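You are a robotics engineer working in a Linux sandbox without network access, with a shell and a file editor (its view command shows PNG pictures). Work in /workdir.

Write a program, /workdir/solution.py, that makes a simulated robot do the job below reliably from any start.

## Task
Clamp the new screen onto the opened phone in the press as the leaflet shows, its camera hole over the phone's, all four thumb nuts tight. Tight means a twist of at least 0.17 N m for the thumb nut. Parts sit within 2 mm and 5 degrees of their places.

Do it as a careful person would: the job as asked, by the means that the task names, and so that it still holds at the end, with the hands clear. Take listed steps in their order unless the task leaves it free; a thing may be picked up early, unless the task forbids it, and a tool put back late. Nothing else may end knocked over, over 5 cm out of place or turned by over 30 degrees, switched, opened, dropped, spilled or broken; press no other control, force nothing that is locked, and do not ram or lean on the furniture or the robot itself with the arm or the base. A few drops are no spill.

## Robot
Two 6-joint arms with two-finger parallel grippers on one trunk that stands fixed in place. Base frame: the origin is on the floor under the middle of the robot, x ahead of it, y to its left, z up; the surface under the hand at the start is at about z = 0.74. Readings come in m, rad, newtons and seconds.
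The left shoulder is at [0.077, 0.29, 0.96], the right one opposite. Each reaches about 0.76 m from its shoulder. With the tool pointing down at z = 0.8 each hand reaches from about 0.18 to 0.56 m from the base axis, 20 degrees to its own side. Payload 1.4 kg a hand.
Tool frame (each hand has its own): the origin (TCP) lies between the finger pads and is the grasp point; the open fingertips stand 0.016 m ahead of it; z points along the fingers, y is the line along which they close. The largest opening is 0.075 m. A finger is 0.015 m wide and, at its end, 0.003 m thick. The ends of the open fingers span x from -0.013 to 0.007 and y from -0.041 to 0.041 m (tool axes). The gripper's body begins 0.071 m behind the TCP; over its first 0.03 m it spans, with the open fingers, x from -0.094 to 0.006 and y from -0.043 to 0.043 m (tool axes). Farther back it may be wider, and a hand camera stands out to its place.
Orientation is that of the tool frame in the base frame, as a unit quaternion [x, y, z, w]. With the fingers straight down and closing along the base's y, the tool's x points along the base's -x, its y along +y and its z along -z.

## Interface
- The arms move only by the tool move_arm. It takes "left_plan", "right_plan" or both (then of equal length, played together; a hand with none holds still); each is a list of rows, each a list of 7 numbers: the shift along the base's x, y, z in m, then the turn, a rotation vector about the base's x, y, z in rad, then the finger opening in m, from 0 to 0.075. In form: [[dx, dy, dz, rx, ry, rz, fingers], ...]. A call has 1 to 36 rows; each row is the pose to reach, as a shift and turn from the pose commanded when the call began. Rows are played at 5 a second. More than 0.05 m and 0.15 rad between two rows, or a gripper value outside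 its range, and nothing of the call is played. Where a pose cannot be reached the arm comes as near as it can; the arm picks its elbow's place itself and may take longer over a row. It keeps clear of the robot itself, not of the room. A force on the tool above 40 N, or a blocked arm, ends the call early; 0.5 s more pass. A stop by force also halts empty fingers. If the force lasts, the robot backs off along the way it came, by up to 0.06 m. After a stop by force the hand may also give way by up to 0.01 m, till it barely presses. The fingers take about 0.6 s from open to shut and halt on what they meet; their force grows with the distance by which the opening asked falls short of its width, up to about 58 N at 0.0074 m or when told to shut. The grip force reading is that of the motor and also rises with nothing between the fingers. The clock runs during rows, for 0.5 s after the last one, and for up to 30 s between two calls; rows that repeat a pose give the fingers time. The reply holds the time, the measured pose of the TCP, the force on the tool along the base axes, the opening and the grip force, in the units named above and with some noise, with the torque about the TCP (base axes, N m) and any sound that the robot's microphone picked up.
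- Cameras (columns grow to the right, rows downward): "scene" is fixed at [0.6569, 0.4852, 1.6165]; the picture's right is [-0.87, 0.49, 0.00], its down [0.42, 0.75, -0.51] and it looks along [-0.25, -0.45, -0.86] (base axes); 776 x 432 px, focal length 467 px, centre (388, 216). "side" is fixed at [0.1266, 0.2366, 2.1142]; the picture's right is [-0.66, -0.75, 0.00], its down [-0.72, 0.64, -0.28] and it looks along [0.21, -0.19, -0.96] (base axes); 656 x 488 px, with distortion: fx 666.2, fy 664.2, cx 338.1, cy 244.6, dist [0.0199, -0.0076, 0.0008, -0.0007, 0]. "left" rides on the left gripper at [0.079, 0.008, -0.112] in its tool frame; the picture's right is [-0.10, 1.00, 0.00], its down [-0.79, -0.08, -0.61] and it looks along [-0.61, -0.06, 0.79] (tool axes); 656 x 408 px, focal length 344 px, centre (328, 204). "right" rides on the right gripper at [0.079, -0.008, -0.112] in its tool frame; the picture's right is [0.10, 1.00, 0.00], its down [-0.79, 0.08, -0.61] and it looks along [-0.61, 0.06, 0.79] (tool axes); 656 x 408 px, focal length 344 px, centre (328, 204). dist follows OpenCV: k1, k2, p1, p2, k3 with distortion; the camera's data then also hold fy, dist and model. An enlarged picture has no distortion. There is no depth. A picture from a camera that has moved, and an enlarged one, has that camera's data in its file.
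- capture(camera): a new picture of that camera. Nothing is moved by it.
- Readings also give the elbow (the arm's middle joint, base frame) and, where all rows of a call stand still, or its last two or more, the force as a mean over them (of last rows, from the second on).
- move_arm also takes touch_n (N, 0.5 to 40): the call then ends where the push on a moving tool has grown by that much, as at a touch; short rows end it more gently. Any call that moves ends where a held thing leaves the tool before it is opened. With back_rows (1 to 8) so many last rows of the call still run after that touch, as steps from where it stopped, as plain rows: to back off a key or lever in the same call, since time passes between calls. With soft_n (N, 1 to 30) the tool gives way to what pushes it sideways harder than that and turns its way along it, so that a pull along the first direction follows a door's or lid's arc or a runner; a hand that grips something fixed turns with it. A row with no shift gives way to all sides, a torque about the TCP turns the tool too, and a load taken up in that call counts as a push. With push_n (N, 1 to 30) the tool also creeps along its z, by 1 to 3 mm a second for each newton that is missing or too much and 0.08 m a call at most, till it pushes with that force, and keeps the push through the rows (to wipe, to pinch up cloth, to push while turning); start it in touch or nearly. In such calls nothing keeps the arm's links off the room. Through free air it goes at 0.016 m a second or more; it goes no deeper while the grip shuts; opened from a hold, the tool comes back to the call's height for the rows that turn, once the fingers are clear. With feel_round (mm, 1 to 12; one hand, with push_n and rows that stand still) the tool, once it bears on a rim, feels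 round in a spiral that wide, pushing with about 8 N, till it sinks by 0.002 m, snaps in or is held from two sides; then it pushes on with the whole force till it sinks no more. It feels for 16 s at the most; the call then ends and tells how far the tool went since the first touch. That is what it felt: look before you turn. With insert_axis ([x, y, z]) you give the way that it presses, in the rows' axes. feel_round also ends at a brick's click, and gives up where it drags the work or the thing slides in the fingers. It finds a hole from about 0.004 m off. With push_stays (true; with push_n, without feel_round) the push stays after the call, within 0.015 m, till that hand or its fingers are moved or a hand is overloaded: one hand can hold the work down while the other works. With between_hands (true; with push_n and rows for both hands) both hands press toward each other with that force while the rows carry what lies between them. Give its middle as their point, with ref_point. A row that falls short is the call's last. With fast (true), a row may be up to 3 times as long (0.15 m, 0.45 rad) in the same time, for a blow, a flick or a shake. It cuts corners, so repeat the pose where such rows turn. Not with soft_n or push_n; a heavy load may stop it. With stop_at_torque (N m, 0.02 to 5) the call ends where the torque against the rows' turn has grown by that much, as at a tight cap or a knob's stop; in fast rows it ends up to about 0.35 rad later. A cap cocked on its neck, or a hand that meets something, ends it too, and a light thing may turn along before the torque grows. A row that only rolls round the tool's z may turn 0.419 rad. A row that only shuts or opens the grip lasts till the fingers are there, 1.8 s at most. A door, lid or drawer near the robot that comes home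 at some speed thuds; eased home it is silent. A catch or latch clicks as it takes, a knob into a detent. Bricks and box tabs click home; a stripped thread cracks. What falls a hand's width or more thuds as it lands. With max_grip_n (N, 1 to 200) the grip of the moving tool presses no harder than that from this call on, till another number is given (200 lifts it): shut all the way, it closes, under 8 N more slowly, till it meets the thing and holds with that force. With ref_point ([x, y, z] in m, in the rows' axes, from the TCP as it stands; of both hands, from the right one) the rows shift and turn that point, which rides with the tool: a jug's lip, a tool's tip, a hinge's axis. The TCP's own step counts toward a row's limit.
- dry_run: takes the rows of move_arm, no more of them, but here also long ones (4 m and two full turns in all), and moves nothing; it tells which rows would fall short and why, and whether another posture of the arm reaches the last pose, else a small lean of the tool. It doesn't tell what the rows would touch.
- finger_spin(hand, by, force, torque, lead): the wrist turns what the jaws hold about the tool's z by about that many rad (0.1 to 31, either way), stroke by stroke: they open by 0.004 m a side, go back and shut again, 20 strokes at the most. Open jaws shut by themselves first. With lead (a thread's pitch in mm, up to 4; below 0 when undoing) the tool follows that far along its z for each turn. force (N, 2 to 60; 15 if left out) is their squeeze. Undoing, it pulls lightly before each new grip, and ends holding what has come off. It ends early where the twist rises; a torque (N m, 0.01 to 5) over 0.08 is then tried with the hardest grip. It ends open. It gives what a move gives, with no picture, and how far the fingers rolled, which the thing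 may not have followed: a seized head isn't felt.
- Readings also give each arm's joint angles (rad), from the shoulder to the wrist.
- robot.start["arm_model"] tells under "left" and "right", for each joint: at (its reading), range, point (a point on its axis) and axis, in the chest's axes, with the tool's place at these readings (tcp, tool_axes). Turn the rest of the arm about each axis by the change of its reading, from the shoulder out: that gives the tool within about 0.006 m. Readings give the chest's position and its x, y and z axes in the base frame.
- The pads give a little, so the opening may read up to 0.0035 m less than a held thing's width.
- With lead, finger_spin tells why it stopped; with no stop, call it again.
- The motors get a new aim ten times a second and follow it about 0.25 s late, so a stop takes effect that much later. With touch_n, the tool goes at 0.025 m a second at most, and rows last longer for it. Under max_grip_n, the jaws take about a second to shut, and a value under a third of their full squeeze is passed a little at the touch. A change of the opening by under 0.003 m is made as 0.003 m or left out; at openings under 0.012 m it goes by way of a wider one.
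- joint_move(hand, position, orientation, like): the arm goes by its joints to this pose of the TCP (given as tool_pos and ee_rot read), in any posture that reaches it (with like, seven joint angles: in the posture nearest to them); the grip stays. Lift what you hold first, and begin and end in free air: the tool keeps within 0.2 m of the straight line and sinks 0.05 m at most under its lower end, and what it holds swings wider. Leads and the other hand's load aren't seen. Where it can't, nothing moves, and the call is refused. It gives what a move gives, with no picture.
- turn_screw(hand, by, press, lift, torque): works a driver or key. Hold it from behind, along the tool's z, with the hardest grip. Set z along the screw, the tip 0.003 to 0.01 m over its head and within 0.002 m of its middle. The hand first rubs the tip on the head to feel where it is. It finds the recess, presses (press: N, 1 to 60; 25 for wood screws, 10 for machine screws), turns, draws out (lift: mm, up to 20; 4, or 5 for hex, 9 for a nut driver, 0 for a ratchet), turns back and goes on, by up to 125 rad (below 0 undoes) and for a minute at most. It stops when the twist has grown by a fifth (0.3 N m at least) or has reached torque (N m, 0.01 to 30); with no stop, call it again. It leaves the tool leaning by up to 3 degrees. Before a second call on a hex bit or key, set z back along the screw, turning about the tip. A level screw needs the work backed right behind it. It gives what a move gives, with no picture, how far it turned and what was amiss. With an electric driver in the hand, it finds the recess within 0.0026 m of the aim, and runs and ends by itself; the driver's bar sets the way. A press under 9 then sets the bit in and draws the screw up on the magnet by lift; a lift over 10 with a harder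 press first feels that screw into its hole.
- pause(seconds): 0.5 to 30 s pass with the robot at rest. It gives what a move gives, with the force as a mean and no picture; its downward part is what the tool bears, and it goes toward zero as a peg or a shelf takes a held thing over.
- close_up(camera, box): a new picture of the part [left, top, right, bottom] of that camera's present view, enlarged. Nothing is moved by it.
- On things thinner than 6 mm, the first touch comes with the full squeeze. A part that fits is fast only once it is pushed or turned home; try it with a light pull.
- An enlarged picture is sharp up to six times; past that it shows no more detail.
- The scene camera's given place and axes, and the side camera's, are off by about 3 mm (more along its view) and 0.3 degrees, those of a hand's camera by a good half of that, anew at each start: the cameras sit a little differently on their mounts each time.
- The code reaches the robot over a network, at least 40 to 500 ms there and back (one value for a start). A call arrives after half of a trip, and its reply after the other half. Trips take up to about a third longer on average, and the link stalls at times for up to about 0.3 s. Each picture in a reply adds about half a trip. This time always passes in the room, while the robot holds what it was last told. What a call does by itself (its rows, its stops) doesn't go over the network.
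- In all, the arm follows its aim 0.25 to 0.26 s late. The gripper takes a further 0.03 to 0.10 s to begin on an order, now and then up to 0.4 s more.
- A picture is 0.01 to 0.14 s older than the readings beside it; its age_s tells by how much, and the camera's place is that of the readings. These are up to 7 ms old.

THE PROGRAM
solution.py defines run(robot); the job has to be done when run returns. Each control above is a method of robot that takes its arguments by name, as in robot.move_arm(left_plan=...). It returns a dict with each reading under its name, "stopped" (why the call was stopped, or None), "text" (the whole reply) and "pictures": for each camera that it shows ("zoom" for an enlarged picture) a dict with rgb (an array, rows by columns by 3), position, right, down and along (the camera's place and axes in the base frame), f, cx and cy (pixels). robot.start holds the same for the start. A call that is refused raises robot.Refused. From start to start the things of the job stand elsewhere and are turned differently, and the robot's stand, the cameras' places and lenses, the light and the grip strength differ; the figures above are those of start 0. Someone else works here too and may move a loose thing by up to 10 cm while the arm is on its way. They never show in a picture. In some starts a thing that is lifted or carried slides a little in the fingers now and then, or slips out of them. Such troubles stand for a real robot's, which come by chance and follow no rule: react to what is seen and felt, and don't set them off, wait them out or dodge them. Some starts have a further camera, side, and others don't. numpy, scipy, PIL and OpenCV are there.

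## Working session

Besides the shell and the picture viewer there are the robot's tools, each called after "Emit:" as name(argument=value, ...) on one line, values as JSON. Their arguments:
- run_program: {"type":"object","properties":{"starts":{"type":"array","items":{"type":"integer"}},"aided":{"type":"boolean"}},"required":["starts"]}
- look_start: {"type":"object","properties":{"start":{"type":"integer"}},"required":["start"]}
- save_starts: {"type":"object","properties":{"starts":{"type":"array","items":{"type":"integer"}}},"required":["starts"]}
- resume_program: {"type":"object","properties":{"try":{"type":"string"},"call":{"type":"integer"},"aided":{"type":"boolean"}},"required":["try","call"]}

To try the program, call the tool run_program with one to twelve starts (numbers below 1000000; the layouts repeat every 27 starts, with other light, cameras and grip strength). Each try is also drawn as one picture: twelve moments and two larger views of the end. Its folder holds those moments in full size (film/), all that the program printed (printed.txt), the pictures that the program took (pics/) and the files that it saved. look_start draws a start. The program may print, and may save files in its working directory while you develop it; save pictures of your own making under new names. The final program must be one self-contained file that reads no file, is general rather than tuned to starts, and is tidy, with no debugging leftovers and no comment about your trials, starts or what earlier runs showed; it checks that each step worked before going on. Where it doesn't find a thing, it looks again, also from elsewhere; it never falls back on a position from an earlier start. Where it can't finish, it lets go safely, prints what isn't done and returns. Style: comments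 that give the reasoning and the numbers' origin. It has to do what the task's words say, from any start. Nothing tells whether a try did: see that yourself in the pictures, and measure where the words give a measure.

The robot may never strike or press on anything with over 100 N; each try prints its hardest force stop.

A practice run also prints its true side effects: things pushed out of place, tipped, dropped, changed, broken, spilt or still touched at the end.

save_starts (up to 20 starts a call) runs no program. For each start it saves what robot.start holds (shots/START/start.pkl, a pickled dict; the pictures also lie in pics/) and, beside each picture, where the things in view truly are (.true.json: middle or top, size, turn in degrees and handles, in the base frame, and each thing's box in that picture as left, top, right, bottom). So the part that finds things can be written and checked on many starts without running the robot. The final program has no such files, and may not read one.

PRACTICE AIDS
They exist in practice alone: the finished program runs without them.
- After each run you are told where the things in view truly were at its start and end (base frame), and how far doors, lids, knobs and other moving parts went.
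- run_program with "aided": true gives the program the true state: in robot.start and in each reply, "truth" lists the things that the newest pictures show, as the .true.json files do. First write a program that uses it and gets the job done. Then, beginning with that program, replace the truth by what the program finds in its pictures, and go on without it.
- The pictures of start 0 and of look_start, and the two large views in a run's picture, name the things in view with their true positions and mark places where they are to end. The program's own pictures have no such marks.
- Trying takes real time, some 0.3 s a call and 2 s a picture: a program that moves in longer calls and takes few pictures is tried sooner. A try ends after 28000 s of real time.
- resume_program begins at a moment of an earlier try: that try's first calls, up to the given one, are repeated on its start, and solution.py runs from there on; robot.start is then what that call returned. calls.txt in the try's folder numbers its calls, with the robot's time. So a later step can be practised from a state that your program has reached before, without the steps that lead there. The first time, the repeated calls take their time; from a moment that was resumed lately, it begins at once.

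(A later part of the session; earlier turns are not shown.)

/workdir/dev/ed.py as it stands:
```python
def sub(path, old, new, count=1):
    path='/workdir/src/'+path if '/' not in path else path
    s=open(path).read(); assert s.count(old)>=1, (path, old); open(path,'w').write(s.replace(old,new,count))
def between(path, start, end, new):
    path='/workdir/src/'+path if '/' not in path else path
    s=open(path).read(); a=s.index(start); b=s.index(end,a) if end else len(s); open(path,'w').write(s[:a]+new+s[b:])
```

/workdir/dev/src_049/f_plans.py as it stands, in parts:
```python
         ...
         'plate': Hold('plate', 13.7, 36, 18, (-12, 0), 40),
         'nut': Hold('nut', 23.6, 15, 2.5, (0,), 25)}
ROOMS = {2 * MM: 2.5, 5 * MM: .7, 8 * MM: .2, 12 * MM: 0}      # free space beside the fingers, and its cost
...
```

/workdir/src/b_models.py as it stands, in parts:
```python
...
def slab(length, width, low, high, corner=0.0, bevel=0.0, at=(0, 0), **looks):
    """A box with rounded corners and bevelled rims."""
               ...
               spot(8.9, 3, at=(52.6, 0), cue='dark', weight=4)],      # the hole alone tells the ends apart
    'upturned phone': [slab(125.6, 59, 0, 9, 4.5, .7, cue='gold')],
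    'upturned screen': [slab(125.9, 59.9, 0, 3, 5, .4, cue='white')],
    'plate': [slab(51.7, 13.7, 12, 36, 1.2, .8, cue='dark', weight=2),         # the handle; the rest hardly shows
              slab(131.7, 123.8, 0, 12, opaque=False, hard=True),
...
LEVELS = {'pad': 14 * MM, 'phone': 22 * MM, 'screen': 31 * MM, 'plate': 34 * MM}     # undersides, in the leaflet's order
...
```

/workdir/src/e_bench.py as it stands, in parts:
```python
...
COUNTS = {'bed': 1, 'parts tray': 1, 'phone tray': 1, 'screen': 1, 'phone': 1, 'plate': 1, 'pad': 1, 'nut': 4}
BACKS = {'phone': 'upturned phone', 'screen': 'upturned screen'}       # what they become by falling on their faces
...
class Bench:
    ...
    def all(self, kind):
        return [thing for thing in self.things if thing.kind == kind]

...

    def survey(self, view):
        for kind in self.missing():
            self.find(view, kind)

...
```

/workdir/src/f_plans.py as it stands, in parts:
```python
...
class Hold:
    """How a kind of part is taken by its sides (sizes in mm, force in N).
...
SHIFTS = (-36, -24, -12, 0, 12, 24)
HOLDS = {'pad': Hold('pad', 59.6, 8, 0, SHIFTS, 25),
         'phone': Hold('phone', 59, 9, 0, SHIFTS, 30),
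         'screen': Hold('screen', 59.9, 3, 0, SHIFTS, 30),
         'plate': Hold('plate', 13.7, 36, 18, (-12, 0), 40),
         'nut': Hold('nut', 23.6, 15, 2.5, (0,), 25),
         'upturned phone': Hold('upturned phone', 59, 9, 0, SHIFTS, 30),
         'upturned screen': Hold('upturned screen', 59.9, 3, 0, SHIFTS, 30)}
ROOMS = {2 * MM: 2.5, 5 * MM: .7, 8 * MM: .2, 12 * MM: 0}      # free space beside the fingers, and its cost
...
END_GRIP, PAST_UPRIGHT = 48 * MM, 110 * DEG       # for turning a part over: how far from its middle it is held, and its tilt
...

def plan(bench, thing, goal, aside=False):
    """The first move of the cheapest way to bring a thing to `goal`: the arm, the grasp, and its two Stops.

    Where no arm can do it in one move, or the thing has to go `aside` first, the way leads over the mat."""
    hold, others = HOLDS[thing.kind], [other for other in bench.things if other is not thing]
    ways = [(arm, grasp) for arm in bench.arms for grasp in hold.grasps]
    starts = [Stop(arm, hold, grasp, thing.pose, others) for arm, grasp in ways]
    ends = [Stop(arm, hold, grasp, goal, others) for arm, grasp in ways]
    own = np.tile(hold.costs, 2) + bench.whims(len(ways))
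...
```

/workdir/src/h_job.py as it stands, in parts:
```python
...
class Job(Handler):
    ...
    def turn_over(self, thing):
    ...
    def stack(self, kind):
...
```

```bash
cd /workdir; cat src/h_job.py; cat dev/build.sh dev/full.py dev/flip.py dev/mkdrop.sh dev/drop.py dev/t61.py
```

```text
# --------------------------------------------------------------------------------------------------- the job

TRIES = 7                                   # for each step
# One nut alone would only tip the plate, so all four first go down to a third of a turn short of it.
NUT_NEAR = NUT_DOWN + .25 * MM


class Job(Handler):
    def __init__(self, robot):
        super().__init__(robot)
        self.unsighted = list(self.arms)
        self.unproved = list(range(len(STUDS)))         # the studs whose nuts are not yet known to be tight

    def stud(self, k):
        return self.bed.pose @ Pose([*np.array(STUDS[k]) * MM, NUT_SET_ON])

    def nut_on(self, k):
        return next((nut for nut in self.seated('nut') if np.linalg.norm(nut.seat.p - self.stud(k).p) < .02), None)

    def steps(self):
        """What remains to be done, in the leaflet's order: words, method and argument."""
        nuts = list(enumerate(map(self.nut_on, range(len(STUDS)))))
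        return ([(f'sighting in the {arm.hand} hand', self.sight_in, arm) for arm in self.unsighted]
                + [(f'righting the {thing.kind}', self.right, thing) for thing in self.things if thing.askew]
                + [(f'turning the {kind} over', self.turn_over, thing) for kind, back in BACKS.items() for thing in self.all(back)]
                + [(f'laying in the {kind}', self.stack, kind) for kind in LEVELS if not self.seated(kind)]
                + [(f'setting on nut {k + 1}', self.set_on, k) for k, nut in nuts if not nut]
                + [(f'running down nut {k + 1}', self.run_down, nut) for k, nut in nuts
                   if not nut or nut.seat.p[2] > TABLE + NUT_NEAR + .1 * MM]
                + [(f'tightening nut {k + 1}', self.tighten, k) for k in self.unproved])

    def clear_hands(self):
        for arm in self.arms:
            self.let_go(arm)
            self.park(arm)

    def take_stock(self):
        """Finds anew all that is not in the press: with the scene camera, and what that misses from the hands."""
        self.clear_hands()
        view, handled = self.scene_view(), self.handled
        self.handled, self.hunches = None, []
        if handled:
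            self.upset |= {handled.kind, BACKS.get(handled.kind, handled.kind)}
        if self.all('bed'):
            self.follow_bed(view)
        former = [thing for thing in self.things if not thing.seat or thing is handled and not self.is_seated(view, thing)]
        self.things = [thing for thing in self.things if thing not in former]
        self.survey(view)
        self.recall([thing for thing in former if thing is not handled])
        for ahead, heading, lean in [(.24, 0, 0), (.18, 0, -10 * DEG), (.24, -35 * DEG, 0), (.24, 35 * DEG, 0)]:
            for arm in self.arms:
                if self.missing():
                    log('scout', self.missing())  #dev
                    self.take_turn(arm)
                    self.travel(arm, Pose(arm.base * [1, 1, 0] + [ahead, -.1 * arm.side, TABLE + .22], leaning(heading, lean)))
                    self.look(arm)
                    self.survey(self.scene_view())
                    self.survey(self.hand_view(arm))
        self.trust(0)
        self.recall(former)
        for k in range(len(STUDS) if self.seated('plate') else 0):
            for nut in self.all('nut'):             # lying beside the stud, a nut would be 15 mm off
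                if not nut.seat and np.linalg.norm((nut.pose.p - self.stud(k).p)[:2]) < 10 * MM:
                    nut.pose = nut.seat = self.stud(k)
        log('stock', *['%s %s' % (t.kind, pp(t.pose)) for t in self.things if not t.seat and 'tray' not in t.kind])  #dev

    def recall(self, former):
        """What is hidden now is taken to be where it was last seen; the hand looks before it touches it."""
        for thing in former:
            if thing.kind in self.missing() and all(np.linalg.norm(thing.pose.p - other.pose.p) > .02
                                                    for other in self.all(thing.kind)):
                self.things.append(thing)

    def sight_in(self, arm):
        """Learns where the hand's camera sits and how far off the readings are over the bed."""
        self.calibrate(arm)
        self.study(arm, self.bed)
        self.unsighted.remove(arm)

    def right(self, thing):
        arm, grasp, start, end = self.planned(plan_righting, thing)
        log('right', thing.kind, pp(thing.pose), arm.hand, 'tool', pp(thing.pose @ grasp), 'c %.1f o%.0f' % (start.cost, start.opening / MM), '->', pp(end.pose), 'tool', pp(end.pose @ grasp), '%.1f' % end.cost)  #dev
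        self.pick(arm, thing, grasp, start)
        self.put_down(arm, end)
        self.take_stock()

    def turn_over(self, thing):
        hold = HOLDS[thing.kind]
        if gap(thing.pose(hold.skin), [other for other in self.things if other is not thing]) < 12 * MM:
            self.bring(thing, self.bed.pose.raised(LEVELS['screen']), aside=True)
        arm, grasp, start, spot = plan_turning(self, thing)
        log('turn', arm.hand, 'tool', pp(start.pose @ grasp), 'c %.1f' % start.cost, '->', pp(spot), [round(float(arm.strain(t)), 1) for t in toppling(spot, hold, grasp)])  #dev
        self.pick(arm, thing, grasp, start)
        self.travel(arm, toppling(spot, hold, grasp)[0].raised(.02))
        self.look(arm)
        tools = toppling(spot, hold, arm.grip.inv())
        arm.touch_down(tools[0])
        log('  stands', d6(arm.pose.minus(tools[0])), [(t['tilt'], t['foot_top_z']) for t in _truth[0] if t['tilt'] > 5])  #dev
        arm.set_fingers(0, 4)               # loose enough for the mat to turn it
        arm.move(*tools[1:], step=.008, push=np.array([0, 0, -1]))
        log('  lies', d6(arm.pose.minus(tools[-1])))  #dev
        self.release(arm, start.opening)
        self.take_stock()

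    def stack(self, kind):
        if kind == 'phone':
            # The screen starts on the phone or beside it.  From the mat it can be taken with the fingertips flush.
            screen = self.loose('screen')
            if gap(screen.pose(HOLDS['screen'].skin), self.all('phone tray') + self.all('phone')) < 12 * MM:
                self.bring(screen, self.bed.pose.raised(LEVELS['screen']), aside=True)
                self.take_stock()
        self.bring(self.loose(kind), self.bed.pose.raised(LEVELS[kind]))

    def set_on(self, k):
        self.bring(self.loose('nut'), self.stud(k))

    def run_down(self, nut):
        """Spins a nut down with a light grip, which slips at 0.13 N m."""
        spanner, total = Spanner(self, nut, 160), 0
        while nut.seat.p[2] > TABLE + NUT_NEAR + .05 * MM:
            if total > 20 * np.pi or spanner.strokes > 100:
                raise Trouble('a nut does not go down its stud')
            total += spanner.stroke(2 * np.pi * (nut.seat.p[2] - TABLE - NUT_NEAR) / PITCH, True, 15, .3)[0]
        spanner.leave()

    def tighten(self, k):
        """Turns a nut till it twice holds against 0.3 N m; of that reading, up to 0.1 N m is the joints' friction."""
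        spanner, total, holds = Spanner(self, self.nut_on(k), 72), 0, 0
        while holds < 2:
            if spanner.strokes > 15:
                raise Trouble('a nut does not get tight')
            angle, held = spanner.stroke(np.inf if holds == 0 else 30 * DEG, False, 55, .3)
            total, holds = total + angle, holds + 1 if held else 0
        spanner.leave()
        log('tight', k, 'after %.0f' % (total / DEG), [(t['yaw'], t['foot_top_z'][0]) for t in _truth[0] if 'nut' in t['name']])  #dev
        self.unproved.remove(k)
        if total > 45 * DEG:                # it has pressed the stack down further, which may have eased the others
            self.unproved = [(k + later) % len(STUDS) for later in range(1, len(STUDS))]

    def work(self):
        tries, muddled = Counter(), True
        self.survey(self.scene_view())      # parked arms may hide what shows now
        while self.steps() and tries[self.steps()[0][0]] < TRIES:
            words = self.steps()[0][0]
            self.failures = tries[words]
            tries[words] += 1
            try:
                if muddled:
                    self.take_stock()
                words, method, argument = self.steps()[0]
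                log('STEP', words)  #dev
                method(argument)
                self.handled, muddled = None, False
                dump(self, words.replace(' ', '_'))  #dev
            except (Trouble, self.robot.Refused) as trouble:
                log('TROUBLE')  #dev
                print(f'Trouble in {words}: {trouble}.')
                muddled = True


def run(robot):
    job = Job(robot)
    job.work()
    for _ in range(3):
        try:
            job.clear_hands()
            break
        except (Trouble, robot.Refused) as trouble:
            print(f'Trouble in clearing the hands: {trouble}.')
    left = [words for words, _, _ in job.steps()]
    print('Not done: ' + ', '.join(left) + '.' if left else 'The screen is clamped on and all four nuts are tight.')
#!/bin/bash
# build.sh [experiment.py]: with an argument, a development build with hooks
cd /workdir
cat src/[a-z]_*.py | grep -v '#dev$' > dev/clean.py
if [ -z "$1" ]; then cp dev/clean.py solution.py; else cat src/[a-z]_*.py dev/debug.py "$1" > solution.py; fi
python3 -m py_compile solution.py dev/clean.py
_run=run
def run(robot):
    try: _run(Spy(robot))
    except Exception:
        import traceback; log('CRASH',traceback.format_exc()); raise
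    log('END cpu %.0f'%_time.process_time())
# turns the phone and the screen over on purpose
FLIP=__FLIP__
_steps=Job.steps
def flip(s,kind):
    FLIP.remove(kind); s.turn_over(s.loose(kind))
    log('FLIPPED',[(t['name'],t['centre'],t['yaw'],t['tilt']) for t in _truth[0] if t['tilt']>5])
def steps(s):
    x=[x for x in _steps(s) if x[0].startswith(('sight','right','turning'))]
    return x or [('flip '+k,lambda k:flip(s,k),k) for k in FLIP]
Job.steps=steps
TRIES=3
_TN.update({'upturned phone':'opened phone','upturned screen':'rimmed'})
#!/bin/bash
# mkdrop.sh "{'nut':8}" "(.1,1)" "('sight','laying','setting')"
cd /workdir; (sed "s/__DROPS__/$1/; s/__RANGE__/$2/; s/__ONLY__/$3/" dev/drop.py; cat dev/full.py) > dev/x2.py; dev/build.sh dev/x2.py
# lets parts fall on purpose, to practise the recovery
DROPS=Counter(__DROPS__); _drop=[None]; _fell=[None]; _rng=np.random.default_rng()
_travel=Handler.travel
def travel(s,arm,goal):
    if arm.load and DROPS[arm.load.kind]>0 and np.linalg.norm((goal@arm.grip).p[:2]-s.bed.pose.p[:2])<.09 and np.linalg.norm(goal.p-arm.pose.p)>.06:
        DROPS[arm.load.kind]-=1; _drop[0]=(arm.pose.p[:2].copy(),np.linalg.norm((goal.p-arm.pose.p)[:2])*_rng.uniform(*__RANGE__))
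    try: _travel(s,arm,goal)
    finally: _drop[0]=None
Handler.travel=travel
_play=Arm.play
def play(s,aims,**o):
    if _drop[0] is None or np.linalg.norm(aims[-1].p[:2]-s.aim.p[:2])<.03: return _play(s,aims,**o)
    steps=[]
    for before,aim in zip([s.aim]+aims,aims):
        ch=aim.minus(before); n=int(max(np.linalg.norm(ch[:3])/.049,np.linalg.norm(ch[3:])/.147))+1
        steps+=[before.moved(ch*(k+1)/n) for k in range(n)]
    k=min([i for i,a in enumerate(steps) if np.linalg.norm(a.p[:2]-s.aim.p[:2])>_drop[0][1]]+[len(steps)-1]); _drop[0]=None
    steps=steps[:k+2]; w=min(s.width+.012,.075)
    s.note(s.robot.move_arm(**{s.hand+'_plan':[[*map(float,a.minus(s.aim)),0. if i<k else w] for i,a in enumerate(steps)]})); s.aim=steps[-1]
    s.told_opening=w; s.wait(); s.set_fingers(0); _fell[0]=(s.load.kind,(s.pose@s.grip).p,[t['centre'] for t in _truth[0]])
    raise Trouble('dropped on purpose')
Arm.play=play
_sv=Bench.scene_view
def scene_view(s):
    v=_sv(s)
    if _fell[0]:
        kind,p,old=_fell[0]; _fell[0]=None; name={'pad':'press pad','plate':'press plate','phone':'opened phone','screen':'rimmed','nut':'nut'}[kind]
        c=[t for t in _truth[0] if name in t['name'] and all(np.linalg.norm(np.array(t['centre'])-q.pose.p-[0,0,.007])>.015 for q in s.all(kind) if q is not s.handled)]
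        log('FELL',kind,'from',mm(p-s.bed.pose.p),'to',[(mm(t['centre']-s.bed.pose.p),t['yaw']+90,'tilt',t['tilt'],t['foot_top_z']) for t in c])
    return v
Bench.scene_view=scene_view
_steps=Job.steps
Job.steps=lambda s:[x for x in _steps(s) if x[0].startswith(__ONLY__)]
TRIES=12
exec(open('/workdir/dev/rl.py').read())
import time
run='/workdir/runs/050_start56'; st=looks(run)[-1]; B=rebuild(Rep(run,st),st)
for arm in B.arms:
    P=Pose(arm.base * [1, 1, 0] + [.18, -.1 * arm.side, TABLE + .22], leaning(0, -10*DEG)); print(arm.hand,arm.strain(P),arm.joints(P).round(2))
th=B.loose('screen')
for x,y,yaw in [(.31,0,120),(.31,0,0),(.31,0,60),(.31,0,90),(.27,.12,30),(.27,-.18,150),(.35,.06,-20)]:
    th.pose=flat(x,y,TABLE,yaw*DEG); t=time.time()
    try:
        arm,g,s,spot=plan_turning(B,th); T=toppling(spot,HOLDS['screen'],g)
        print(arm.hand,pp(s.pose@g),'%.1f'%s.cost,pp(spot),[round(float(arm.strain(t)),1) for t in T],'low',[round((t(hand_skin(.06))[:,2].min()-TABLE)*1000) for t in T],'%.1fs'%(time.time()-t))
    except Trouble as e: print(x,y,yaw,e)
print([pp(t) for t in T])
```

```bash
cd /workdir; cp -r src dev/src_turnover; cat dev/ed.py; python3 - <<'E'
exec(open('/workdir/dev/ed.py').read())
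import re
sub('b_models',"""    'upturned phone': [slab(125.6, 59, 0, 9, 4.5, .7, cue='gold')],
    'upturned screen': [slab(125.9, 59.9, 0, 3, 5, .4, cue='white')],
""","")
E
diff -r dev/src_049 src | grep -n -i -E "upturn|BACKS|turn_over|toppl|turning" 
```

```text
def sub(path, old, new, count=1):
    path='/workdir/src/'+path if '/' not in path else path
    s=open(path).read(); assert s.count(old)>=1, (path, old); open(path,'w').write(s.replace(old,new,count))
def between(path, start, end, new):
    path='/workdir/src/'+path if '/' not in path else path
    s=open(path).read(); a=s.index(start); b=s.index(end,a) if end else len(s); open(path,'w').write(s[:a]+new+s[b:])
3:>     'upturned phone': [slab(125.6, 59, 0, 9, 4.5, .7, cue='gold')],
4:>     'upturned screen': [slab(125.9, 59.9, 0, 3, 5, .4, cue='white')],
44:>           'parts tray': np.pi, 'phone tray': np.pi, 'upturned phone': np.pi, 'upturned screen': np.pi}
49:> BACKS = {'phone': 'upturned phone', 'screen': 'upturned screen'}       # what they become by falling on their faces
51:>           'upturned phone': 'phone', 'upturned screen': 'screen'}
64:>         kinds = [kind for kind, count in COUNTS.items() if len(self.all(kind) + self.all(BACKS.get(kind))) < count]
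65:>         return kinds + [BACKS[kind] for kind in kinds if BACKS.get(kind) in self.upset]
76:>          'upturned phone': Hold('upturned phone', 59, 9, 0, SHIFTS, 30),
77:>          'upturned screen': Hold('upturned screen', 59.9, 3, 0, SHIFTS, 30)}
83:> END_GRIP, PAST_UPRIGHT = 48 * MM, 110 * DEG       # for turning a part over: how far from its middle it is held, and its tilt
86:> def toppling(spot, hold, grasp):
98:> def plan_turning(bench, thing):
99:>     """The arm, grasp, first Stop and spot on the mat for turning a part over; the fingers first lean far back."""
105:>             start, tools = Stop(arm, hold, grasp, thing.pose, others), toppling(Pose(), hold, grasp)
110:>         if cost < np.inf and all(gap(tool(points), others) > 10 * MM for tool in toppling(spot, hold, grasp)):
190:>                 + [(f'turning the {kind} over', self.turn_over, thing) for kind, back in BACKS.items() for thing in self.all(back)]
194:>             self.upset |= {handled.kind, BACKS.get(handled.kind, handled.kind)}
222:>     def turn_over(self, thing):
226:>         arm, grasp, start, spot = plan_turning(self, thing)
227:>         log('turn', arm.hand, 'tool', pp(start.pose @ grasp), 'c %.1f' % start.cost, '->', pp(spot), [round(float(arm.strain(t)), 1) for t in toppling(spot, hold, grasp)])  #dev
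229:>         self.travel(arm, toppling(spot, hold, grasp)[0].raised(.02))
231:>         tools = toppling(spot, hold, arm.grip.inv())Traceback (most recent call last):
  File "<stdin>", line 3, in <module>
  File "<string>", line 3, in sub
FileNotFoundError: [Errno 2] No such file or directory: '/workdir/src/b_models'
```

```bash
cd /workdir; diff -r dev/src_049/e_bench.py src/e_bench.py; diff dev/src_049/h_job.py src/h_job.py; cat dev/debug.py
```

```text
6c6
<           'parts tray': np.pi, 'phone tray': np.pi}
---
>           'parts tray': np.pi, 'phone tray': np.pi, 'upturned phone': np.pi, 'upturned screen': np.pi}
8,9c8,11
< RIVALS = {'screen': 'phone', 'parts tray': 'phone tray', 'phone tray': 'parts tray'}     # look-alikes
< WORK_AREA = (.20, -.55), (.74, .55)       # the part of the table that the arms can work on
---
> BACKS = {'phone': 'upturned phone', 'screen': 'upturned screen'}       # what they become by falling on their faces
> RIVALS = {'screen': 'phone', 'parts tray': 'phone tray', 'phone tray': 'parts tray',       # look-alikes
>           'upturned phone': 'phone', 'upturned screen': 'screen'}
> WORK_AREA = np.array([(.20, -.55), (.74, .55)])        # the part of the table that the arms can work on
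134c136
<         lies = ['propped'] + ['flat'] * (kind != 'screen') if kind in LEVELS else ['standing']
---
>         lies = ['propped'] + ['flat'] * (kind != 'screen') if kind in HOLDS and kind != 'nut' else ['standing']
156c158
<         for guess in sweep(view, MODELS[kind], *WORK_AREA, z, PERIOD[kind], COUNTS[kind] + 3):
---
>         for guess in sweep(view, MODELS[kind], *WORK_AREA, z, PERIOD[kind], COUNTS.get(kind, 1) + 3):
190c192,193
<         return [kind for kind, count in COUNTS.items() if len(self.all(kind)) < count]
---
>         kinds = [kind for kind, count in COUNTS.items() if len(self.all(kind) + self.all(BACKS.get(kind))) < count]
>         return kinds + [BACKS[kind] for kind in kinds if BACKS.get(kind) in self.upset]
26a27
>                 + [(f'turning the {kind} over', self.turn_over, thing) for kind, back in BACKS.items() for thing in self.all(back)]
44c45
<             self.upset.add(handled.kind)
---
>             self.upset |= {handled.kind, BACKS.get(handled.kind, handled.kind)}
51c52
<         for heading in (0, -35 * DEG, 35 * DEG):
---
>         for ahead, heading, lean in [(.24, 0, 0), (.18, 0, -10 * DEG), (.24, -35 * DEG, 0), (.24, 35 * DEG, 0)]:
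56c57
<                     self.travel(arm, Pose(arm.base * [1, 1, 0] + [.24, -.1 * arm.side, TABLE + .22], leaning(heading, 0)))
---
>                     self.travel(arm, Pose(arm.base * [1, 1, 0] + [ahead, -.1 * arm.side, TABLE + .22], leaning(heading, lean)))
76c77
<         """Learns where the hand's camera sits and how far off the readings are, at a safe height over the bed."""
---
>         """Learns where the hand's camera sits and how far off the readings are over the bed."""
78,84c79
<         self.take_turn(arm)
<         hold, over = HOLDS['pad'], self.bed.pose.raised(.045)
<         grasp = min(zip(hold.grasps, hold.costs), key=lambda way: way[1] + arm.strain(over @ way[0]))[0]
<         self.travel(arm, self.vantage(over @ grasp))
<         self.see(arm, self.bed, zoom=False)
<         self.travel(arm, over.raised(.03) @ grasp)
<         self.see(arm, self.bed)
---
>         self.study(arm, self.bed)
88c83
<         arm, grasp, start, end = plan_righting(self, thing)
---
>         arm, grasp, start, end = self.planned(plan_righting, thing)
93a89,106
>     def turn_over(self, thing):
>         hold = HOLDS[thing.kind]
>         if gap(thing.pose(hold.skin), [other for other in self.things if other is not thing]) < 12 * MM:
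>             self.bring(thing, self.bed.pose.raised(LEVELS['screen']), aside=True)
>         arm, grasp, start, spot = plan_turning(self, thing)
>         log('turn', arm.hand, 'tool', pp(start.pose @ grasp), 'c %.1f' % start.cost, '->', pp(spot), [round(float(arm.strain(t)), 1) for t in toppling(spot, hold, grasp)])  #dev
>         self.pick(arm, thing, grasp, start)
>         self.travel(arm, toppling(spot, hold, grasp)[0].raised(.02))
>         self.look(arm)
>         tools = toppling(spot, hold, arm.grip.inv())
>         arm.touch_down(tools[0])
>         log('  stands', d6(arm.pose.minus(tools[0])), [(t['tilt'], t['foot_top_z']) for t in _truth[0] if t['tilt'] > 5])  #dev
>         arm.set_fingers(0, 4)               # loose enough for the mat to turn it
>         arm.move(*tools[1:], step=.008, push=np.array([0, 0, -1]))
>         log('  lies', d6(arm.pose.minus(tools[-1])))  #dev
>         self.release(arm, start.opening)
>         self.take_stock()
> 
133a147
>             self.failures = tries[words]

# ======== development hooks ========
import time as _time, os as _os
_T0=_time.time(); _count=[0]; _robot=[None]; _truth=[[]]; _clock=[0]; _pause=[None]
SAVE=True; LOOKLOG=[True]
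def log(*a):
    with open('log.txt','a') as f: print('[%4.0f|%3d|%4.0fs]'%(_time.time()-_T0,_count[0],_clock[0]),*a,file=f)
_print=print
def print(*a,**k):
    _print(*a,**k)
    if 'file' not in k: log('PRINT',*a)
class Spy:
    def __init__(s,r): s._r=r; s.start=r.start; s.Refused=r.Refused
    def __getattr__(s,n):
        f=getattr(s._r,n)
        def g(**k):
            _count[0]+=1; rep=f(**k)
            if 'truth' in rep and rep['truth']: _truth[0]=rep['truth']
            _clock[0]=rep.get('time_s',_clock[0]); _robot[0]=rep if n=='move_arm' else _robot[0]
            if n=='pause': _pause[0]={k:v for k,v in rep.items() if k not in('truth','text','pictures')}
            if n=='move_arm':
                extra=[l for l in rep['text'].split('\n') if l.strip() and not l.startswith(('left_','right_','chest','time_s')) and 'joints allow' not in l]
                if rep['stopped'] or any(w in ' '.join(extra) for w in('sound','reach','short','heard')): log('   reply:',rep['stopped'],extra)
            return rep
        return g
_last=[None]
_fit=fit
def fit(view,bodies,hiding=(),widths=(6,3,1.5),spacing=4.0):
    o=_fit(view,bodies,hiding,widths,spacing)
    if spacing<=4: _last.append(o); del _last[:-3]
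    return o
def _save(name,outs):
    if not SAVE: return
    im=outs[0].view.rgb[...,::-1].astype(np.uint8).copy()
    for o in outs:
        gap,like=o.match(2); px=o.view.project(o.points())[0]
        for p,l in zip(px,like): cv2.circle(im,tuple(int(v) for v in np.round(p*16)),14,(0,int(255*min(1,1.5*l)),int(255*max(0,1-1.5*l))),-1,cv2.LINE_AA,4)
    cv2.imwrite('v%03d_%s.jpg'%(_count[0],name),im)
def mm(v): return '('+' '.join('%.1f'%(x*1000) for x in v)+')'
def dg(v): return '('+' '.join('%.1f'%(x/DEG) for x in v)+')'
def d6(v): return mm(v[:3])+dg(v[3:])
def pp(P): return mm(P.p-[0,0,TABLE])+'y%.1f t%.1f'%(P.yaw/DEG,P.tilt/DEG)
_judge=Bench.judge; _J=[]
_identify=Bench.identify; _JJ=[]
def judge(s,view,kind,pose,lie):
    r=_judge(s,view,kind,pose,lie); _JJ.append((r[0],lie[0],_last[-1],r[1].presence,kind)); return r
def identify(s,view,kind,pose):
    del _JJ[:]; r=_identify(s,view,kind,pose); _J.append(max(_JJ,key=lambda j:j[0])); return r
Bench.judge=judge; Bench.identify=identify
_find=Bench.find
def find(s,view,kind):
    del _J[:]; n=len(s.things); _find(s,view,kind)
    log('find',view.name,kind,' '.join(('%.2f/%.2f%s' if k==kind else '(%.2f/%.2f%s)')%(q,v,p) for v,p,_,q,k in _J),*[pp(t.pose) for t in s.things[n:]])
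    if _J and (kind in LEVELS or 'upturned' in kind or len(s.things)==n or kind in s.upset): _save('j_'+kind.replace(' ',''),[max(_J,key=lambda j:j[0])[2]])
Bench.find=find
_iss=Bench.is_seated
def is_seated(s,view,thing):
    r=_iss(s,view,thing); log('is_seated',thing.kind,r,'%.2f'%presence(_last[-1],[thing])); _save('seated',[_last[-1]]); return r
Bench.is_seated=is_seated
_cal=Bench.calibrate
def calibrate(s,arm):
    _cal(s,arm); log('calibrate',arm.hand,d6(arm.lens.minus(arm.given_lens))); _save('cal',[_last[-1]])
Bench.calibrate=calibrate
_look=Bench.look
def look(s,arm,target=None,focus=(),wide=1):
    before=arm.pose; g0=arm.grip; t=_time.time(); r0=arm.read
    st=state(s); st['look']=(s.arms.index(arm),target and s.things.index(target),[s.things.index(f) for f in focus],wide)
    r=_look(s,arm,target,focus,wide)
    st['pause']=_pause[0]; st['truth']=_truth[0]; st['call']=_count[0]
    with open('looks.pkl','ab') as f: _pk.dump(st,f)
    outs=[o for o in _last if o and o.view is _last[-1].view]
    o=_last[-1]; B=o.bodies; sup={b:presence(o,[b]) for b in B}
    ld=[(presence(x,[arm.load]),support(x,[arm.load])) for x in outs if arm.load in x.bodies]
    log('look',arm.hand[0],'W'*(wide>1),'all %.2f/%.2f'%(presence(o,B),support(o,B)),'surp',d6(arm.pose.minus(before)-arm.read.minus(r0)),'err',d6(arm.pose.minus(arm.read)),' '.join('%s%s:%.2f'%('*'*(th is target),getattr(th,'kind','?')[:5],v) for th,v in sup.items() if v>0 or th is target),('LOAD %.2f/%.2f '%ld[-1]+d6(arm.grip.minus(g0)) if arm.load and g0 and ld else ''),'%.1fs'%(_time.time()-t))
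    _save('look',outs); return r
Bench.look=look
def tr(name): return [(t['centre'],t['yaw']+90,t['tilt'],t['foot_top_z']) for t in _truth[0] if name in t['name']]

np.set_printoptions(precision=1,suppress=True,linewidth=200)
def describe(r):
    arm,g,a,b,final=r; t=a.pose@g
    lean=np.arccos(-g.R[2,2]); al=(g.p[0]+10*MM*g.R[0,2])*np.sign(-g.R[0,0])
    return '%s lean %2.0f along %3.0f hd %4.0f c %.1f o%2.0f -> (%.2f %.2f %4.0f) c %.1f o%2.0f'%(arm.hand[0],lean/DEG,al/MM,np.arctan2(-t.R[0,1],t.R[1,1])/DEG,a.cost,a.opening/MM,*b.pose.p[:2],b.pose.yaw/DEG,b.cost,b.opening/MM)
import pickle as _pk
def state(B):
    pr=lambda v:(v.p,v.R) if isinstance(v,Pose) else v
    if not _os.path.exists('state_start.pkl'): _pk.dump({k:v for k,v in B.robot.start.items() if k!='truth'},open('state_start.pkl','wb'))
    return dict(things=[(t.kind,t.pose.p,t.pose.R,t.seat and (t.seat.p,t.seat.R)) for t in B.things],
      arms=[{k:pr(v) for k,v in a.__dict__.items() if k not in('robot','load')} for a in B.arms],call=_count[0],
      loads=[a.load and (B.things.index(a.load),a.load.solids[0].high[1]*2) for a in B.arms],scene=pr(B.scene_camera.pose),
      unsighted=[B.arms.index(a) for a in B.unsighted],unproved=list(B.unproved),upset=set(B.upset))
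def dump(B,name): _pk.dump(state(B),open('state_%d.pkl'%_count[0],'wb')); log('DUMP',name)
def rebuild(R,st):
    B=Job(R)
    for k,p,Rm,seat in st['things']:
        t=Thing(k,Pose(p,Rm)); t.seat=seat and Pose(*seat); B.things.append(t)
    for a,d,l in zip(B.arms,st['arms'],st.get('loads',[None,None])):
        a.__dict__.update({k:(Pose(*v) if isinstance(v,tuple) else v) for k,v in d.items()})
        if l:
            a.load=B.things[l[0]]
            if a.load.kind=='pad': a.load.solids=pad(l[1]/MM)
    if 'scene' in st: B.scene_camera.pose=Pose(*st['scene'])
    B.unsighted=[B.arms[i] for i in st['unsighted']]; B.unproved=st['unproved']; B.upset=set(st.get('upset',()))
    return B
def restore(robot,run,call):
    import glob; run=glob.glob('/workdir/runs/%s'%run)[0]
    st=_pk.load(open(run+'/state_%d.pkl'%call,'rb')); R=Spy(robot); R.start=_pk.load(open(run+'/state_start.pkl','rb')); _count[0]=st['call']
    return rebuild(R,st)
def nut_yaw(nut):
    c=[t for t in _truth[0] if 'nut' in t['name']]
    if not c: return ''
    t=min(c,key=lambda t:np.linalg.norm(np.array(t['centre'][:2])-nut.pose.p[:2])); return 'T %s %s'%(t['yaw'],t['foot_top_z'][0])
_TN={'bed':'press bed','pad':'press pad','plate':'press plate','phone':'opened phone','screen':'rimmed','nut':'nut','parts tray':'tray','phone tray':'tray','upturned phone':'opened phone','upturned screen':'rimmed'}
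_known={}
def errors(B):
    for t in _truth[0]: _known[(t['name'],round(t['centre'][0],2),round(t['centre'][1],2))]=t
    out=[]; ref=np.zeros(2)
    for th in sorted(B.things,key=lambda t:t.kind!='bed'):
        c=[t for t in _truth[0] if _TN[th.kind] in t['name']] or [t for t in _known.values() if _TN[th.kind] in t['name']]
        if not c: out.append(th.kind+' ?'); continue
        t=min(c,key=lambda t:np.linalg.norm(np.array(t['centre'][:2])-th.pose.p[:2])); e=th.pose((th.low+th.high)/2)[:2]-t['centre'][:2]-ref
        if th.kind=='bed': ref=e
        y=wrap(th.pose.yaw-(t['yaw']+90)*DEG,PERIOD[th.kind] or 1e-9)/DEG
        out.append('%s%s %.0f,%.0f,%.0f'%('!!'*bool(th.kind!='bed' and np.linalg.norm(e)>.007 or abs(y)>4),th.kind[:3],*e*1000,y))
    log('ERRORS',' | '.join(out),'missing',B.missing())
_ts=Job.take_stock
def take_stock(s): _ts(s); errors(s)
Job.take_stock=take_stock
```

```bash
cd /workdir; python3 - <<'E'
exec(open('/workdir/dev/ed.py').read())
sub('b_models.py',"""    'upturned phone': [slab(125.6, 59, 0, 9, 4.5, .7, cue='gold')],
    'upturned screen': [slab(125.9, 59.9, 0, 3, 5, .4, cue='white')],
""","")
sub('e_bench.py',", 'upturned phone': np.pi, 'upturned screen': np.pi}","}")
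between('e_bench.py',"BACKS = {","WORK_AREA","RIVALS = {'screen': 'phone', 'parts tray': 'phone tray', 'phone tray': 'parts tray'}     # look-alikes\n")
sub('e_bench.py',"COUNTS.get(kind, 1) + 3","COUNTS[kind] + 3")
sub('e_bench.py',"if kind in HOLDS and kind != 'nut' else ['standing']","if kind in LEVELS else ['standing']")
between('e_bench.py',"        kinds = [kind for kind, count in COUNTS","\n    def survey","        return [kind for kind, count in COUNTS.items() if len(self.all(kind)) < count]\n")
sub('f_plans.py',"""(0,), 25),
         'upturned phone': Hold('upturned phone', 59, 9, 0, SHIFTS, 30),
         'upturned screen': Hold('upturned screen', 59.9, 3, 0, SHIFTS, 30)}""","(0,), 25)}")
between('f_plans.py',"END_GRIP, PAST_UPRIGHT","def plan(bench","")
sub('h_job.py',"""                + [(f'turning the {kind} over', self.turn_over, thing) for kind, back in BACKS.items() for thing in self.all(back)]
""","")
sub('h_job.py',"self.upset |= {handled.kind, BACKS.get(handled.kind, handled.kind)}","self.upset.add(handled.kind)")
between('h_job.py',"    def turn_over(self","    def stack(self","")
E
dev/build.sh dev/full.py; grep -n -i -E "upturn|BACKS|turn_over|toppl" src/*.py; python3 -m pyflakes dev/clean.py 2>&1 | head; wc -l dev/clean.py; diff dev/src_049/f_plans.py src/f_plans.py; cp -r src dev/src_051
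```

```text
python3.13: No module named pyflakes
1745 dev/clean.py
25a26,29
>     def fits(self, opening):
>         """Whether shut fingers are on the part's sides; the pads give by up to 3.5 mm."""
>         return -4.5 * MM < opening - self.width < 1.5 * MM
> 
139c143
<     _, arm, grasp, start, attitude = min(ways, key=lambda way: way[0])
---
>     _, arm, grasp, start, attitude = ways[np.argmin([way[0] for way in ways] + bench.whims(len(ways)))]
151c155
<     own = np.tile(hold.costs, 2)
---
>     own = np.tile(hold.costs, 2) + bench.whims(len(ways))
```

Emit:
run_program(starts=[140,141,145,150,152,154,163,170,174,176], aided=true)

```text
start 140: the program ran to its end; ended at 1646 s after 963 calls; force stops 0; side effects: none; picture: runs/051_start140/film.png
truly, at the start (base frame, m): red press pad middle [0.564, -0.246, 0.748], turned -93.0 degrees; gold opened phone middle [0.57, 0.196, 0.748], turned -89.0 degrees; white-rimmed screen middle [0.612, 0.316, 0.752], turned -69.0 degrees; clear press plate middle [0.569, -0.139, 0.762], turned -93.0 degrees; thumb nut middle [0.468, -0.091, 0.751], turned -93.0 degrees; thumb nut middle [0.465, -0.143, 0.751], turned -93.0 degrees; thumb nut middle [0.462, -0.195, 0.751], turned -93.0 degrees; thumb nut middle [0.46, -0.247, 0.751], turned -93.0 degrees; blue parts tray middle [0.543, -0.173, 0.745], turned -93.0 degrees; screen press bed middle [0.56, 0.04, 0.769], turned -90.0 degrees; blue parts tray middle [0.569, 0.242, 0.745], turned -89.0 degrees
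truly, at the end (base frame, m): red press pad middle [0.559, 0.04, 0.758], turned -90.0 degrees; gold opened phone middle [0.559, 0.04, 0.766], turned -90.0 degrees; white-rimmed screen middle [0.559, 0.04, 0.772], turned -90.0 degrees; clear press plate middle [0.559, 0.039, 0.792], turned -90.0 degrees; thumb nut middle [0.602, 0.09, 0.793], turned -119.0 degrees; thumb nut middle [0.518, 0.09, 0.793], turned -107.0 degrees; thumb nut middle [0.518, -0.01, 0.793], turned -111.0 degrees; thumb nut middle [0.602, -0.01, 0.793], turned -103.0 degrees
The screen is clamped on and all four nuts are tight.

start 141: the program ran to its end; ended at 1996 s after 963 calls; force stops 0; side effects: none; picture: runs/051_start141/film.png
truly, at the start (base frame, m): red press pad middle [0.585, -0.279, 0.748], turned -88.0 degrees; gold opened phone middle [0.536, 0.171, 0.748], turned -84.0 degrees; white-rimmed screen middle [0.507, 0.194, 0.754], turned 37.0 degrees; clear press plate middle [0.581, -0.171, 0.762], turned -88.0 degrees; thumb nut middle [0.476, -0.133, 0.751], turned -88.0 degrees; thumb nut middle [0.478, -0.185, 0.751], turned -88.0 degrees; thumb nut middle [0.479, -0.237, 0.751], turned -88.0 degrees; thumb nut middle [0.481, -0.289, 0.751], turned -88.0 degrees; blue parts tray middle [0.531, 0.217, 0.745], turned -84.0 degrees; screen press bed middle [0.56, -0.01, 0.769], turned -90.0 degrees; blue parts tray middle [0.558, -0.208, 0.745], turned -88.0 degrees
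truly, at the end (base frame, m): red press pad middle [0.56, -0.011, 0.758], turned -90.0 degrees; gold opened phone middle [0.56, -0.011, 0.766], turned -90.0 degrees; white-rimmed screen middle [0.56, -0.01, 0.772], turned -90.0 degrees; clear press plate middle [0.56, -0.011, 0.792], turned -90.0 degrees; thumb nut middle [0.518, -0.06, 0.793], turned -107.0 degrees; thumb nut middle [0.602, 0.04, 0.793], turned -138.0 degrees; thumb nut middle [0.602, -0.06, 0.793], turned -91.0 degrees; thumb nut middle [0.518, 0.04, 0.793], turned -104.0 degrees
The screen is clamped on and all four nuts are tight.

start 145: the program ran to its end; ended at 1422 s after 915 calls; force stops 0; side effects: none; picture: runs/051_start145/film.png
truly, at the start (base frame, m): red press pad middle [0.535, -0.392, 0.748], turned -90.0 degrees; gold opened phone middle [0.523, 0.055, 0.748], turned -90.0 degrees; white-rimmed screen middle [0.455, 0.099, 0.754], turned 13.0 degrees; clear press plate middle [0.535, -0.284, 0.762], turned -90.0 degrees; thumb nut middle [0.431, -0.242, 0.751], turned -90.0 degrees; thumb nut middle [0.431, -0.294, 0.751], turned -90.0 degrees; thumb nut middle [0.431, -0.346, 0.751], turned -90.0 degrees; thumb nut middle [0.431, -0.398, 0.751], turned -90.0 degrees; blue parts tray middle [0.51, -0.32, 0.745], turned -90.0 degrees; blue parts tray middle [0.522, 0.101, 0.745], turned -90.0 degrees; screen press bed middle [0.51, -0.11, 0.769], turned -90.0 degrees
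truly, at the end (base frame, m): red press pad middle [0.51, -0.11, 0.758], turned -90.0 degrees; gold opened phone middle [0.51, -0.11, 0.766], turned -90.0 degrees; white-rimmed screen middle [0.51, -0.11, 0.772], turned -90.0 degrees; clear press plate middle [0.509, -0.111, 0.792], turned -90.0 degrees; thumb nut middle [0.552, -0.06, 0.793], turned -160.0 degrees; thumb nut middle [0.468, -0.16, 0.793], turned -131.0 degrees; thumb nut middle [0.552, -0.16, 0.793], turned -99.0 degrees; thumb nut middle [0.468, -0.06, 0.793], turned -91.0 degrees; blue parts tray middle [0.51, -0.32, 0.745], turned -90.0 degrees
The screen is clamped on and all four nuts are tight.

start 150: the program ran to its end; ended at 1574 s after 1009 calls; force stops 0; side effects: none; picture: runs/051_start150/film.png
truly, at the start (base frame, m): red press pad middle [0.534, -0.24, 0.748], turned -88.0 degrees; gold opened phone middle [0.442, 0.177, 0.748], turned -93.0 degrees; white-rimmed screen middle [0.501, 0.269, 0.752], turned -14.0 degrees; clear press plate middle [0.531, -0.132, 0.762], turned -88.0 degrees; thumb nut middle [0.426, -0.093, 0.751], turned -88.0 degrees; thumb nut middle [0.428, -0.145, 0.751], turned -88.0 degrees; thumb nut middle [0.429, -0.197, 0.751], turned -88.0 degrees; thumb nut middle [0.431, -0.249, 0.751], turned -88.0 degrees; blue parts tray middle [0.507, -0.169, 0.745], turned -88.0 degrees; blue parts tray middle [0.466, 0.251, 0.745], turned -91.0 degrees; screen press bed middle [0.51, 0.04, 0.769], turned -90.0 degrees
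truly, at the end (base frame, m): red press pad middle [0.51, 0.04, 0.758], turned -90.0 degrees; gold opened phone middle [0.51, 0.04, 0.766], turned -90.0 degrees; white-rimmed screen middle [0.509, 0.04, 0.772], turned -90.0 degrees; clear press plate middle [0.509, 0.04, 0.792], turned -90.0 degrees; thumb nut middle [0.468, 0.09, 0.793], turned 177.0 degrees; thumb nut middle [0.552, -0.01, 0.793], turned -133.0 degrees; thumb nut middle [0.468, -0.01, 0.793], turned -171.0 degrees; thumb nut middle [0.552, 0.09, 0.793], turned 180.0 degrees; blue parts tray middle [0.466, 0.251, 0.745], turned -91.0 degrees
The screen is clamped on and all four nuts are tight.

start 152: the program ran to its end; ended at 1788 s after 1057 calls; force stops 0; side effects: none; picture: runs/051_start152/film.png
truly, at the start (base frame, m): red press pad middle [0.578, -0.287, 0.748], turned -89.0 degrees; gold opened phone middle [0.532, 0.198, 0.748], turned -73.0 degrees; white-rimmed screen middle [0.523, 0.251, 0.754], turned -85.0 degrees; clear press plate middle [0.575, -0.179, 0.762], turned -89.0 degrees; thumb nut middle [0.47, -0.14, 0.751], turned -89.0 degrees; thumb nut middle [0.471, -0.192, 0.751], turned -89.0 degrees; thumb nut middle [0.473, -0.244, 0.751], turned -89.0 degrees; thumb nut middle [0.474, -0.296, 0.751], turned -89.0 degrees; screen press bed middle [0.56, -0.01, 0.769], turned -90.0 degrees; blue parts tray middle [0.519, 0.242, 0.745], turned -73.0 degrees; blue parts tray middle [0.551, -0.216, 0.745], turned -89.0 degrees
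truly, at the end (base frame, m): red press pad middle [0.56, -0.01, 0.758], turned -90.0 degrees; gold opened phone middle [0.56, -0.01, 0.766], turned -90.0 degrees; white-rimmed screen middle [0.559, -0.01, 0.772], turned -90.0 degrees; clear press plate middle [0.56, -0.01, 0.792], turned -90.0 degrees; thumb nut middle [0.602, -0.06, 0.793], turned -114.0 degrees; thumb nut middle [0.601, 0.04, 0.793], turned -153.0 degrees; thumb nut middle [0.518, -0.06, 0.793], turned -106.0 degrees; thumb nut middle [0.517, 0.04, 0.793], turned -88.0 degrees; blue parts tray middle [0.519, 0.242, 0.745], turned -73.0 degrees
Trouble in running down nut 2: the fingers did not close on a nut.
Trouble in running down nut 3: the fingers did not close on a nut.
The screen is clamped on and all four nuts are tight.

start 154: the program ran to its end; ended at 1595 s after 922 calls; force stops 0; side effects: none; picture: runs/051_start154/film.png
truly, at the start (base frame, m): red press pad middle [0.521, -0.247, 0.748], turned -99.0 degrees; gold opened phone middle [0.461, 0.221, 0.748], turned -89.0 degrees; white-rimmed screen middle [0.476, 0.246, 0.754], turned -42.0 degrees; clear press plate middle [0.538, -0.14, 0.762], turned -99.0 degrees; thumb nut middle [0.441, -0.083, 0.751], turned -99.0 degrees; thumb nut middle [0.433, -0.134, 0.751], turned -99.0 degrees; thumb nut middle [0.426, -0.185, 0.751], turned -99.0 degrees; thumb nut middle [0.418, -0.237, 0.751], turned -99.0 degrees; blue parts tray middle [0.508, -0.172, 0.745], turned -99.0 degrees; blue parts tray middle [0.461, 0.267, 0.745], turned -89.0 degrees; screen press bed middle [0.51, 0.04, 0.769], turned -90.0 degrees
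truly, at the end (base frame, m): red press pad middle [0.509, 0.04, 0.758], turned -90.0 degrees; gold opened phone middle [0.509, 0.04, 0.766], turned -90.0 degrees; white-rimmed screen middle [0.51, 0.04, 0.772], turned -90.0 degrees; clear press plate middle [0.509, 0.039, 0.792], turned -90.0 degrees; thumb nut middle [0.552, 0.09, 0.793], turned -147.0 degrees; thumb nut middle [0.468, -0.01, 0.793], turned -125.0 degrees; thumb nut middle [0.552, -0.01, 0.793], turned -130.0 degrees; thumb nut middle [0.468, 0.09, 0.793], turned -100.0 degrees; blue parts tray middle [0.461, 0.268, 0.745], turned -89.0 degrees
The screen is clamped on and all four nuts are tight.

start 163: the program ran to its end; ended at 1550 s after 927 calls; force stops 0; side effects: none; picture: runs/051_start163/film.png
truly, at the start (base frame, m): red press pad middle [0.513, -0.33, 0.748], turned -90.0 degrees; gold opened phone middle [0.525, 0.112, 0.748], turned -96.0 degrees; white-rimmed screen middle [0.476, 0.198, 0.753], turned -24.0 degrees; clear press plate middle [0.514, -0.222, 0.762], turned -90.0 degrees; thumb nut middle [0.41, -0.179, 0.751], turned -90.0 degrees; thumb nut middle [0.41, -0.231, 0.751], turned -90.0 degrees; thumb nut middle [0.41, -0.283, 0.751], turned -90.0 degrees; thumb nut middle [0.409, -0.335, 0.751], turned -90.0 degrees; blue parts tray middle [0.489, -0.257, 0.745], turned -90.0 degrees; screen press bed middle [0.51, -0.06, 0.769], turned -90.0 degrees; blue parts tray middle [0.53, 0.158, 0.745], turned -96.0 degrees
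truly, at the end (base frame, m): red press pad middle [0.51, -0.06, 0.758], turned -90.0 degrees; gold opened phone middle [0.51, -0.06, 0.766], turned -90.0 degrees; white-rimmed screen middle [0.51, -0.06, 0.772], turned -90.0 degrees; clear press plate middle [0.509, -0.06, 0.792], turned -91.0 degrees; thumb nut middle [0.552, -0.01, 0.793], turned 145.0 degrees; thumb nut middle [0.467, -0.11, 0.793], turned -98.0 degrees; thumb nut middle [0.551, -0.11, 0.793], turned -107.0 degrees; thumb nut middle [0.468, -0.01, 0.793], turned -112.0 degrees; blue parts tray middle [0.489, -0.257, 0.745], turned -90.0 degrees
The screen is clamped on and all four nuts are tight.

start 170: the program ran to its end; ended at 1693 s after 1063 calls; force stops 0; side effects: none; picture: runs/051_start170/film.png
truly, at the start (base frame, m): red press pad middle [0.594, -0.198, 0.748], turned -81.0 degrees; gold opened phone middle [0.556, 0.295, 0.748], turned -85.0 degrees; white-rimmed screen middle [0.587, 0.273, 0.754], turned -51.0 degrees; clear press plate middle [0.577, -0.091, 0.762], turned -81.0 degrees; thumb nut middle [0.468, -0.066, 0.751], turned -81.0 degrees; thumb nut middle [0.476, -0.117, 0.751], turned -81.0 degrees; thumb nut middle [0.484, -0.169, 0.751], turned -81.0 degrees; thumb nut middle [0.492, -0.22, 0.751], turned -81.0 degrees; screen press bed middle [0.56, 0.09, 0.769], turned -90.0 degrees; blue parts tray middle [0.558, -0.131, 0.745], turned -81.0 degrees; blue parts tray middle [0.552, 0.341, 0.745], turned -85.0 degrees
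truly, at the end (base frame, m): red press pad middle [0.559, 0.09, 0.758], turned 90.0 degrees; gold opened phone middle [0.56, 0.09, 0.766], turned -90.0 degrees; white-rimmed screen middle [0.56, 0.09, 0.772], turned -90.0 degrees; clear press plate middle [0.56, 0.09, 0.792], turned -90.0 degrees; thumb nut middle [0.602, 0.14, 0.793], turned -116.0 degrees; thumb nut middle [0.518, 0.04, 0.793], turned -124.0 degrees; thumb nut middle [0.602, 0.04, 0.793], turned -133.0 degrees; thumb nut middle [0.518, 0.14, 0.793], turned -67.0 degrees; blue parts tray middle [0.552, 0.341, 0.745], turned -85.0 degrees
Trouble in laying in the screen: the left camera does not show the screen where it was.
The screen is clamped on and all four nuts are tight.

start 174: the program ran to its end; ended at 1586 s after 990 calls; force stops 0; side effects: none; picture: runs/051_start174/film.png
truly, at the start (base frame, m): red press pad middle [0.568, -0.245, 0.748], turned -97.0 degrees; gold opened phone middle [0.53, 0.232, 0.748], turned -116.0 degrees; white-rimmed screen middle [0.582, 0.29, 0.753], turned -10.0 degrees; clear press plate middle [0.581, -0.137, 0.762], turned -97.0 degrees; thumb nut middle [0.483, -0.083, 0.751], turned -97.0 degrees; thumb nut middle [0.476, -0.135, 0.751], turned -97.0 degrees; thumb nut middle [0.47, -0.187, 0.751], turned -97.0 degrees; thumb nut middle [0.464, -0.238, 0.751], turned -97.0 degrees; blue parts tray middle [0.552, -0.17, 0.745], turned -97.0 degrees; screen press bed middle [0.56, 0.04, 0.769], turned -90.0 degrees; blue parts tray middle [0.55, 0.273, 0.745], turned -116.0 degrees
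truly, at the end (base frame, m): red press pad middle [0.56, 0.04, 0.758], turned -90.0 degrees; gold opened phone middle [0.56, 0.04, 0.766], turned -90.0 degrees; white-rimmed screen middle [0.56, 0.04, 0.772], turned -90.0 degrees; clear press plate middle [0.559, 0.04, 0.792], turned -90.0 degrees; thumb nut middle [0.518, -0.01, 0.793], turned -140.0 degrees; thumb nut middle [0.602, -0.01, 0.793], turned -114.0 degrees; thumb nut middle [0.602, 0.09, 0.793], turned -126.0 degrees; thumb nut middle [0.518, 0.09, 0.793], turned -98.0 degrees
The screen is clamped on and all four nuts are tight.

start 176: the program ran to its end; ended at 1850 s after 968 calls; force stops 0; side effects: none; picture: runs/051_start176/film.png
truly, at the start (base frame, m): red press pad middle [0.584, -0.292, 0.748], turned -92.0 degrees; gold opened phone middle [0.53, 0.181, 0.748], turned -96.0 degrees; white-rimmed screen middle [0.489, 0.24, 0.754], turned -52.0 degrees; clear press plate middle [0.588, -0.184, 0.762], turned -92.0 degrees; thumb nut middle [0.486, -0.138, 0.751], turned -92.0 degrees; thumb nut middle [0.484, -0.19, 0.751], turned -92.0 degrees; thumb nut middle [0.482, -0.242, 0.751], turned -92.0 degrees; thumb nut middle [0.479, -0.294, 0.751], turned -92.0 degrees; blue parts tray middle [0.562, -0.219, 0.745], turned -92.0 degrees; screen press bed middle [0.56, -0.01, 0.769], turned -90.0 degrees; blue parts tray middle [0.534, 0.226, 0.745], turned -96.0 degrees
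truly, at the end (base frame, m): red press pad middle [0.56, -0.01, 0.758], turned -90.0 degrees; gold opened phone middle [0.56, -0.01, 0.766], turned -90.0 degrees; white-rimmed screen middle [0.56, -0.011, 0.772], turned -90.0 degrees; clear press plate middle [0.56, -0.01, 0.792], turned -91.0 degrees; thumb nut middle [0.518, -0.06, 0.793], turned -105.0 degrees; thumb nut middle [0.602, 0.04, 0.793], turned -174.0 degrees; thumb nut middle [0.602, -0.06, 0.793], turned -101.0 degrees; thumb nut middle [0.518, 0.04, 0.793], turned -102.0 degrees
The screen is clamped on and all four nuts are tight.
```

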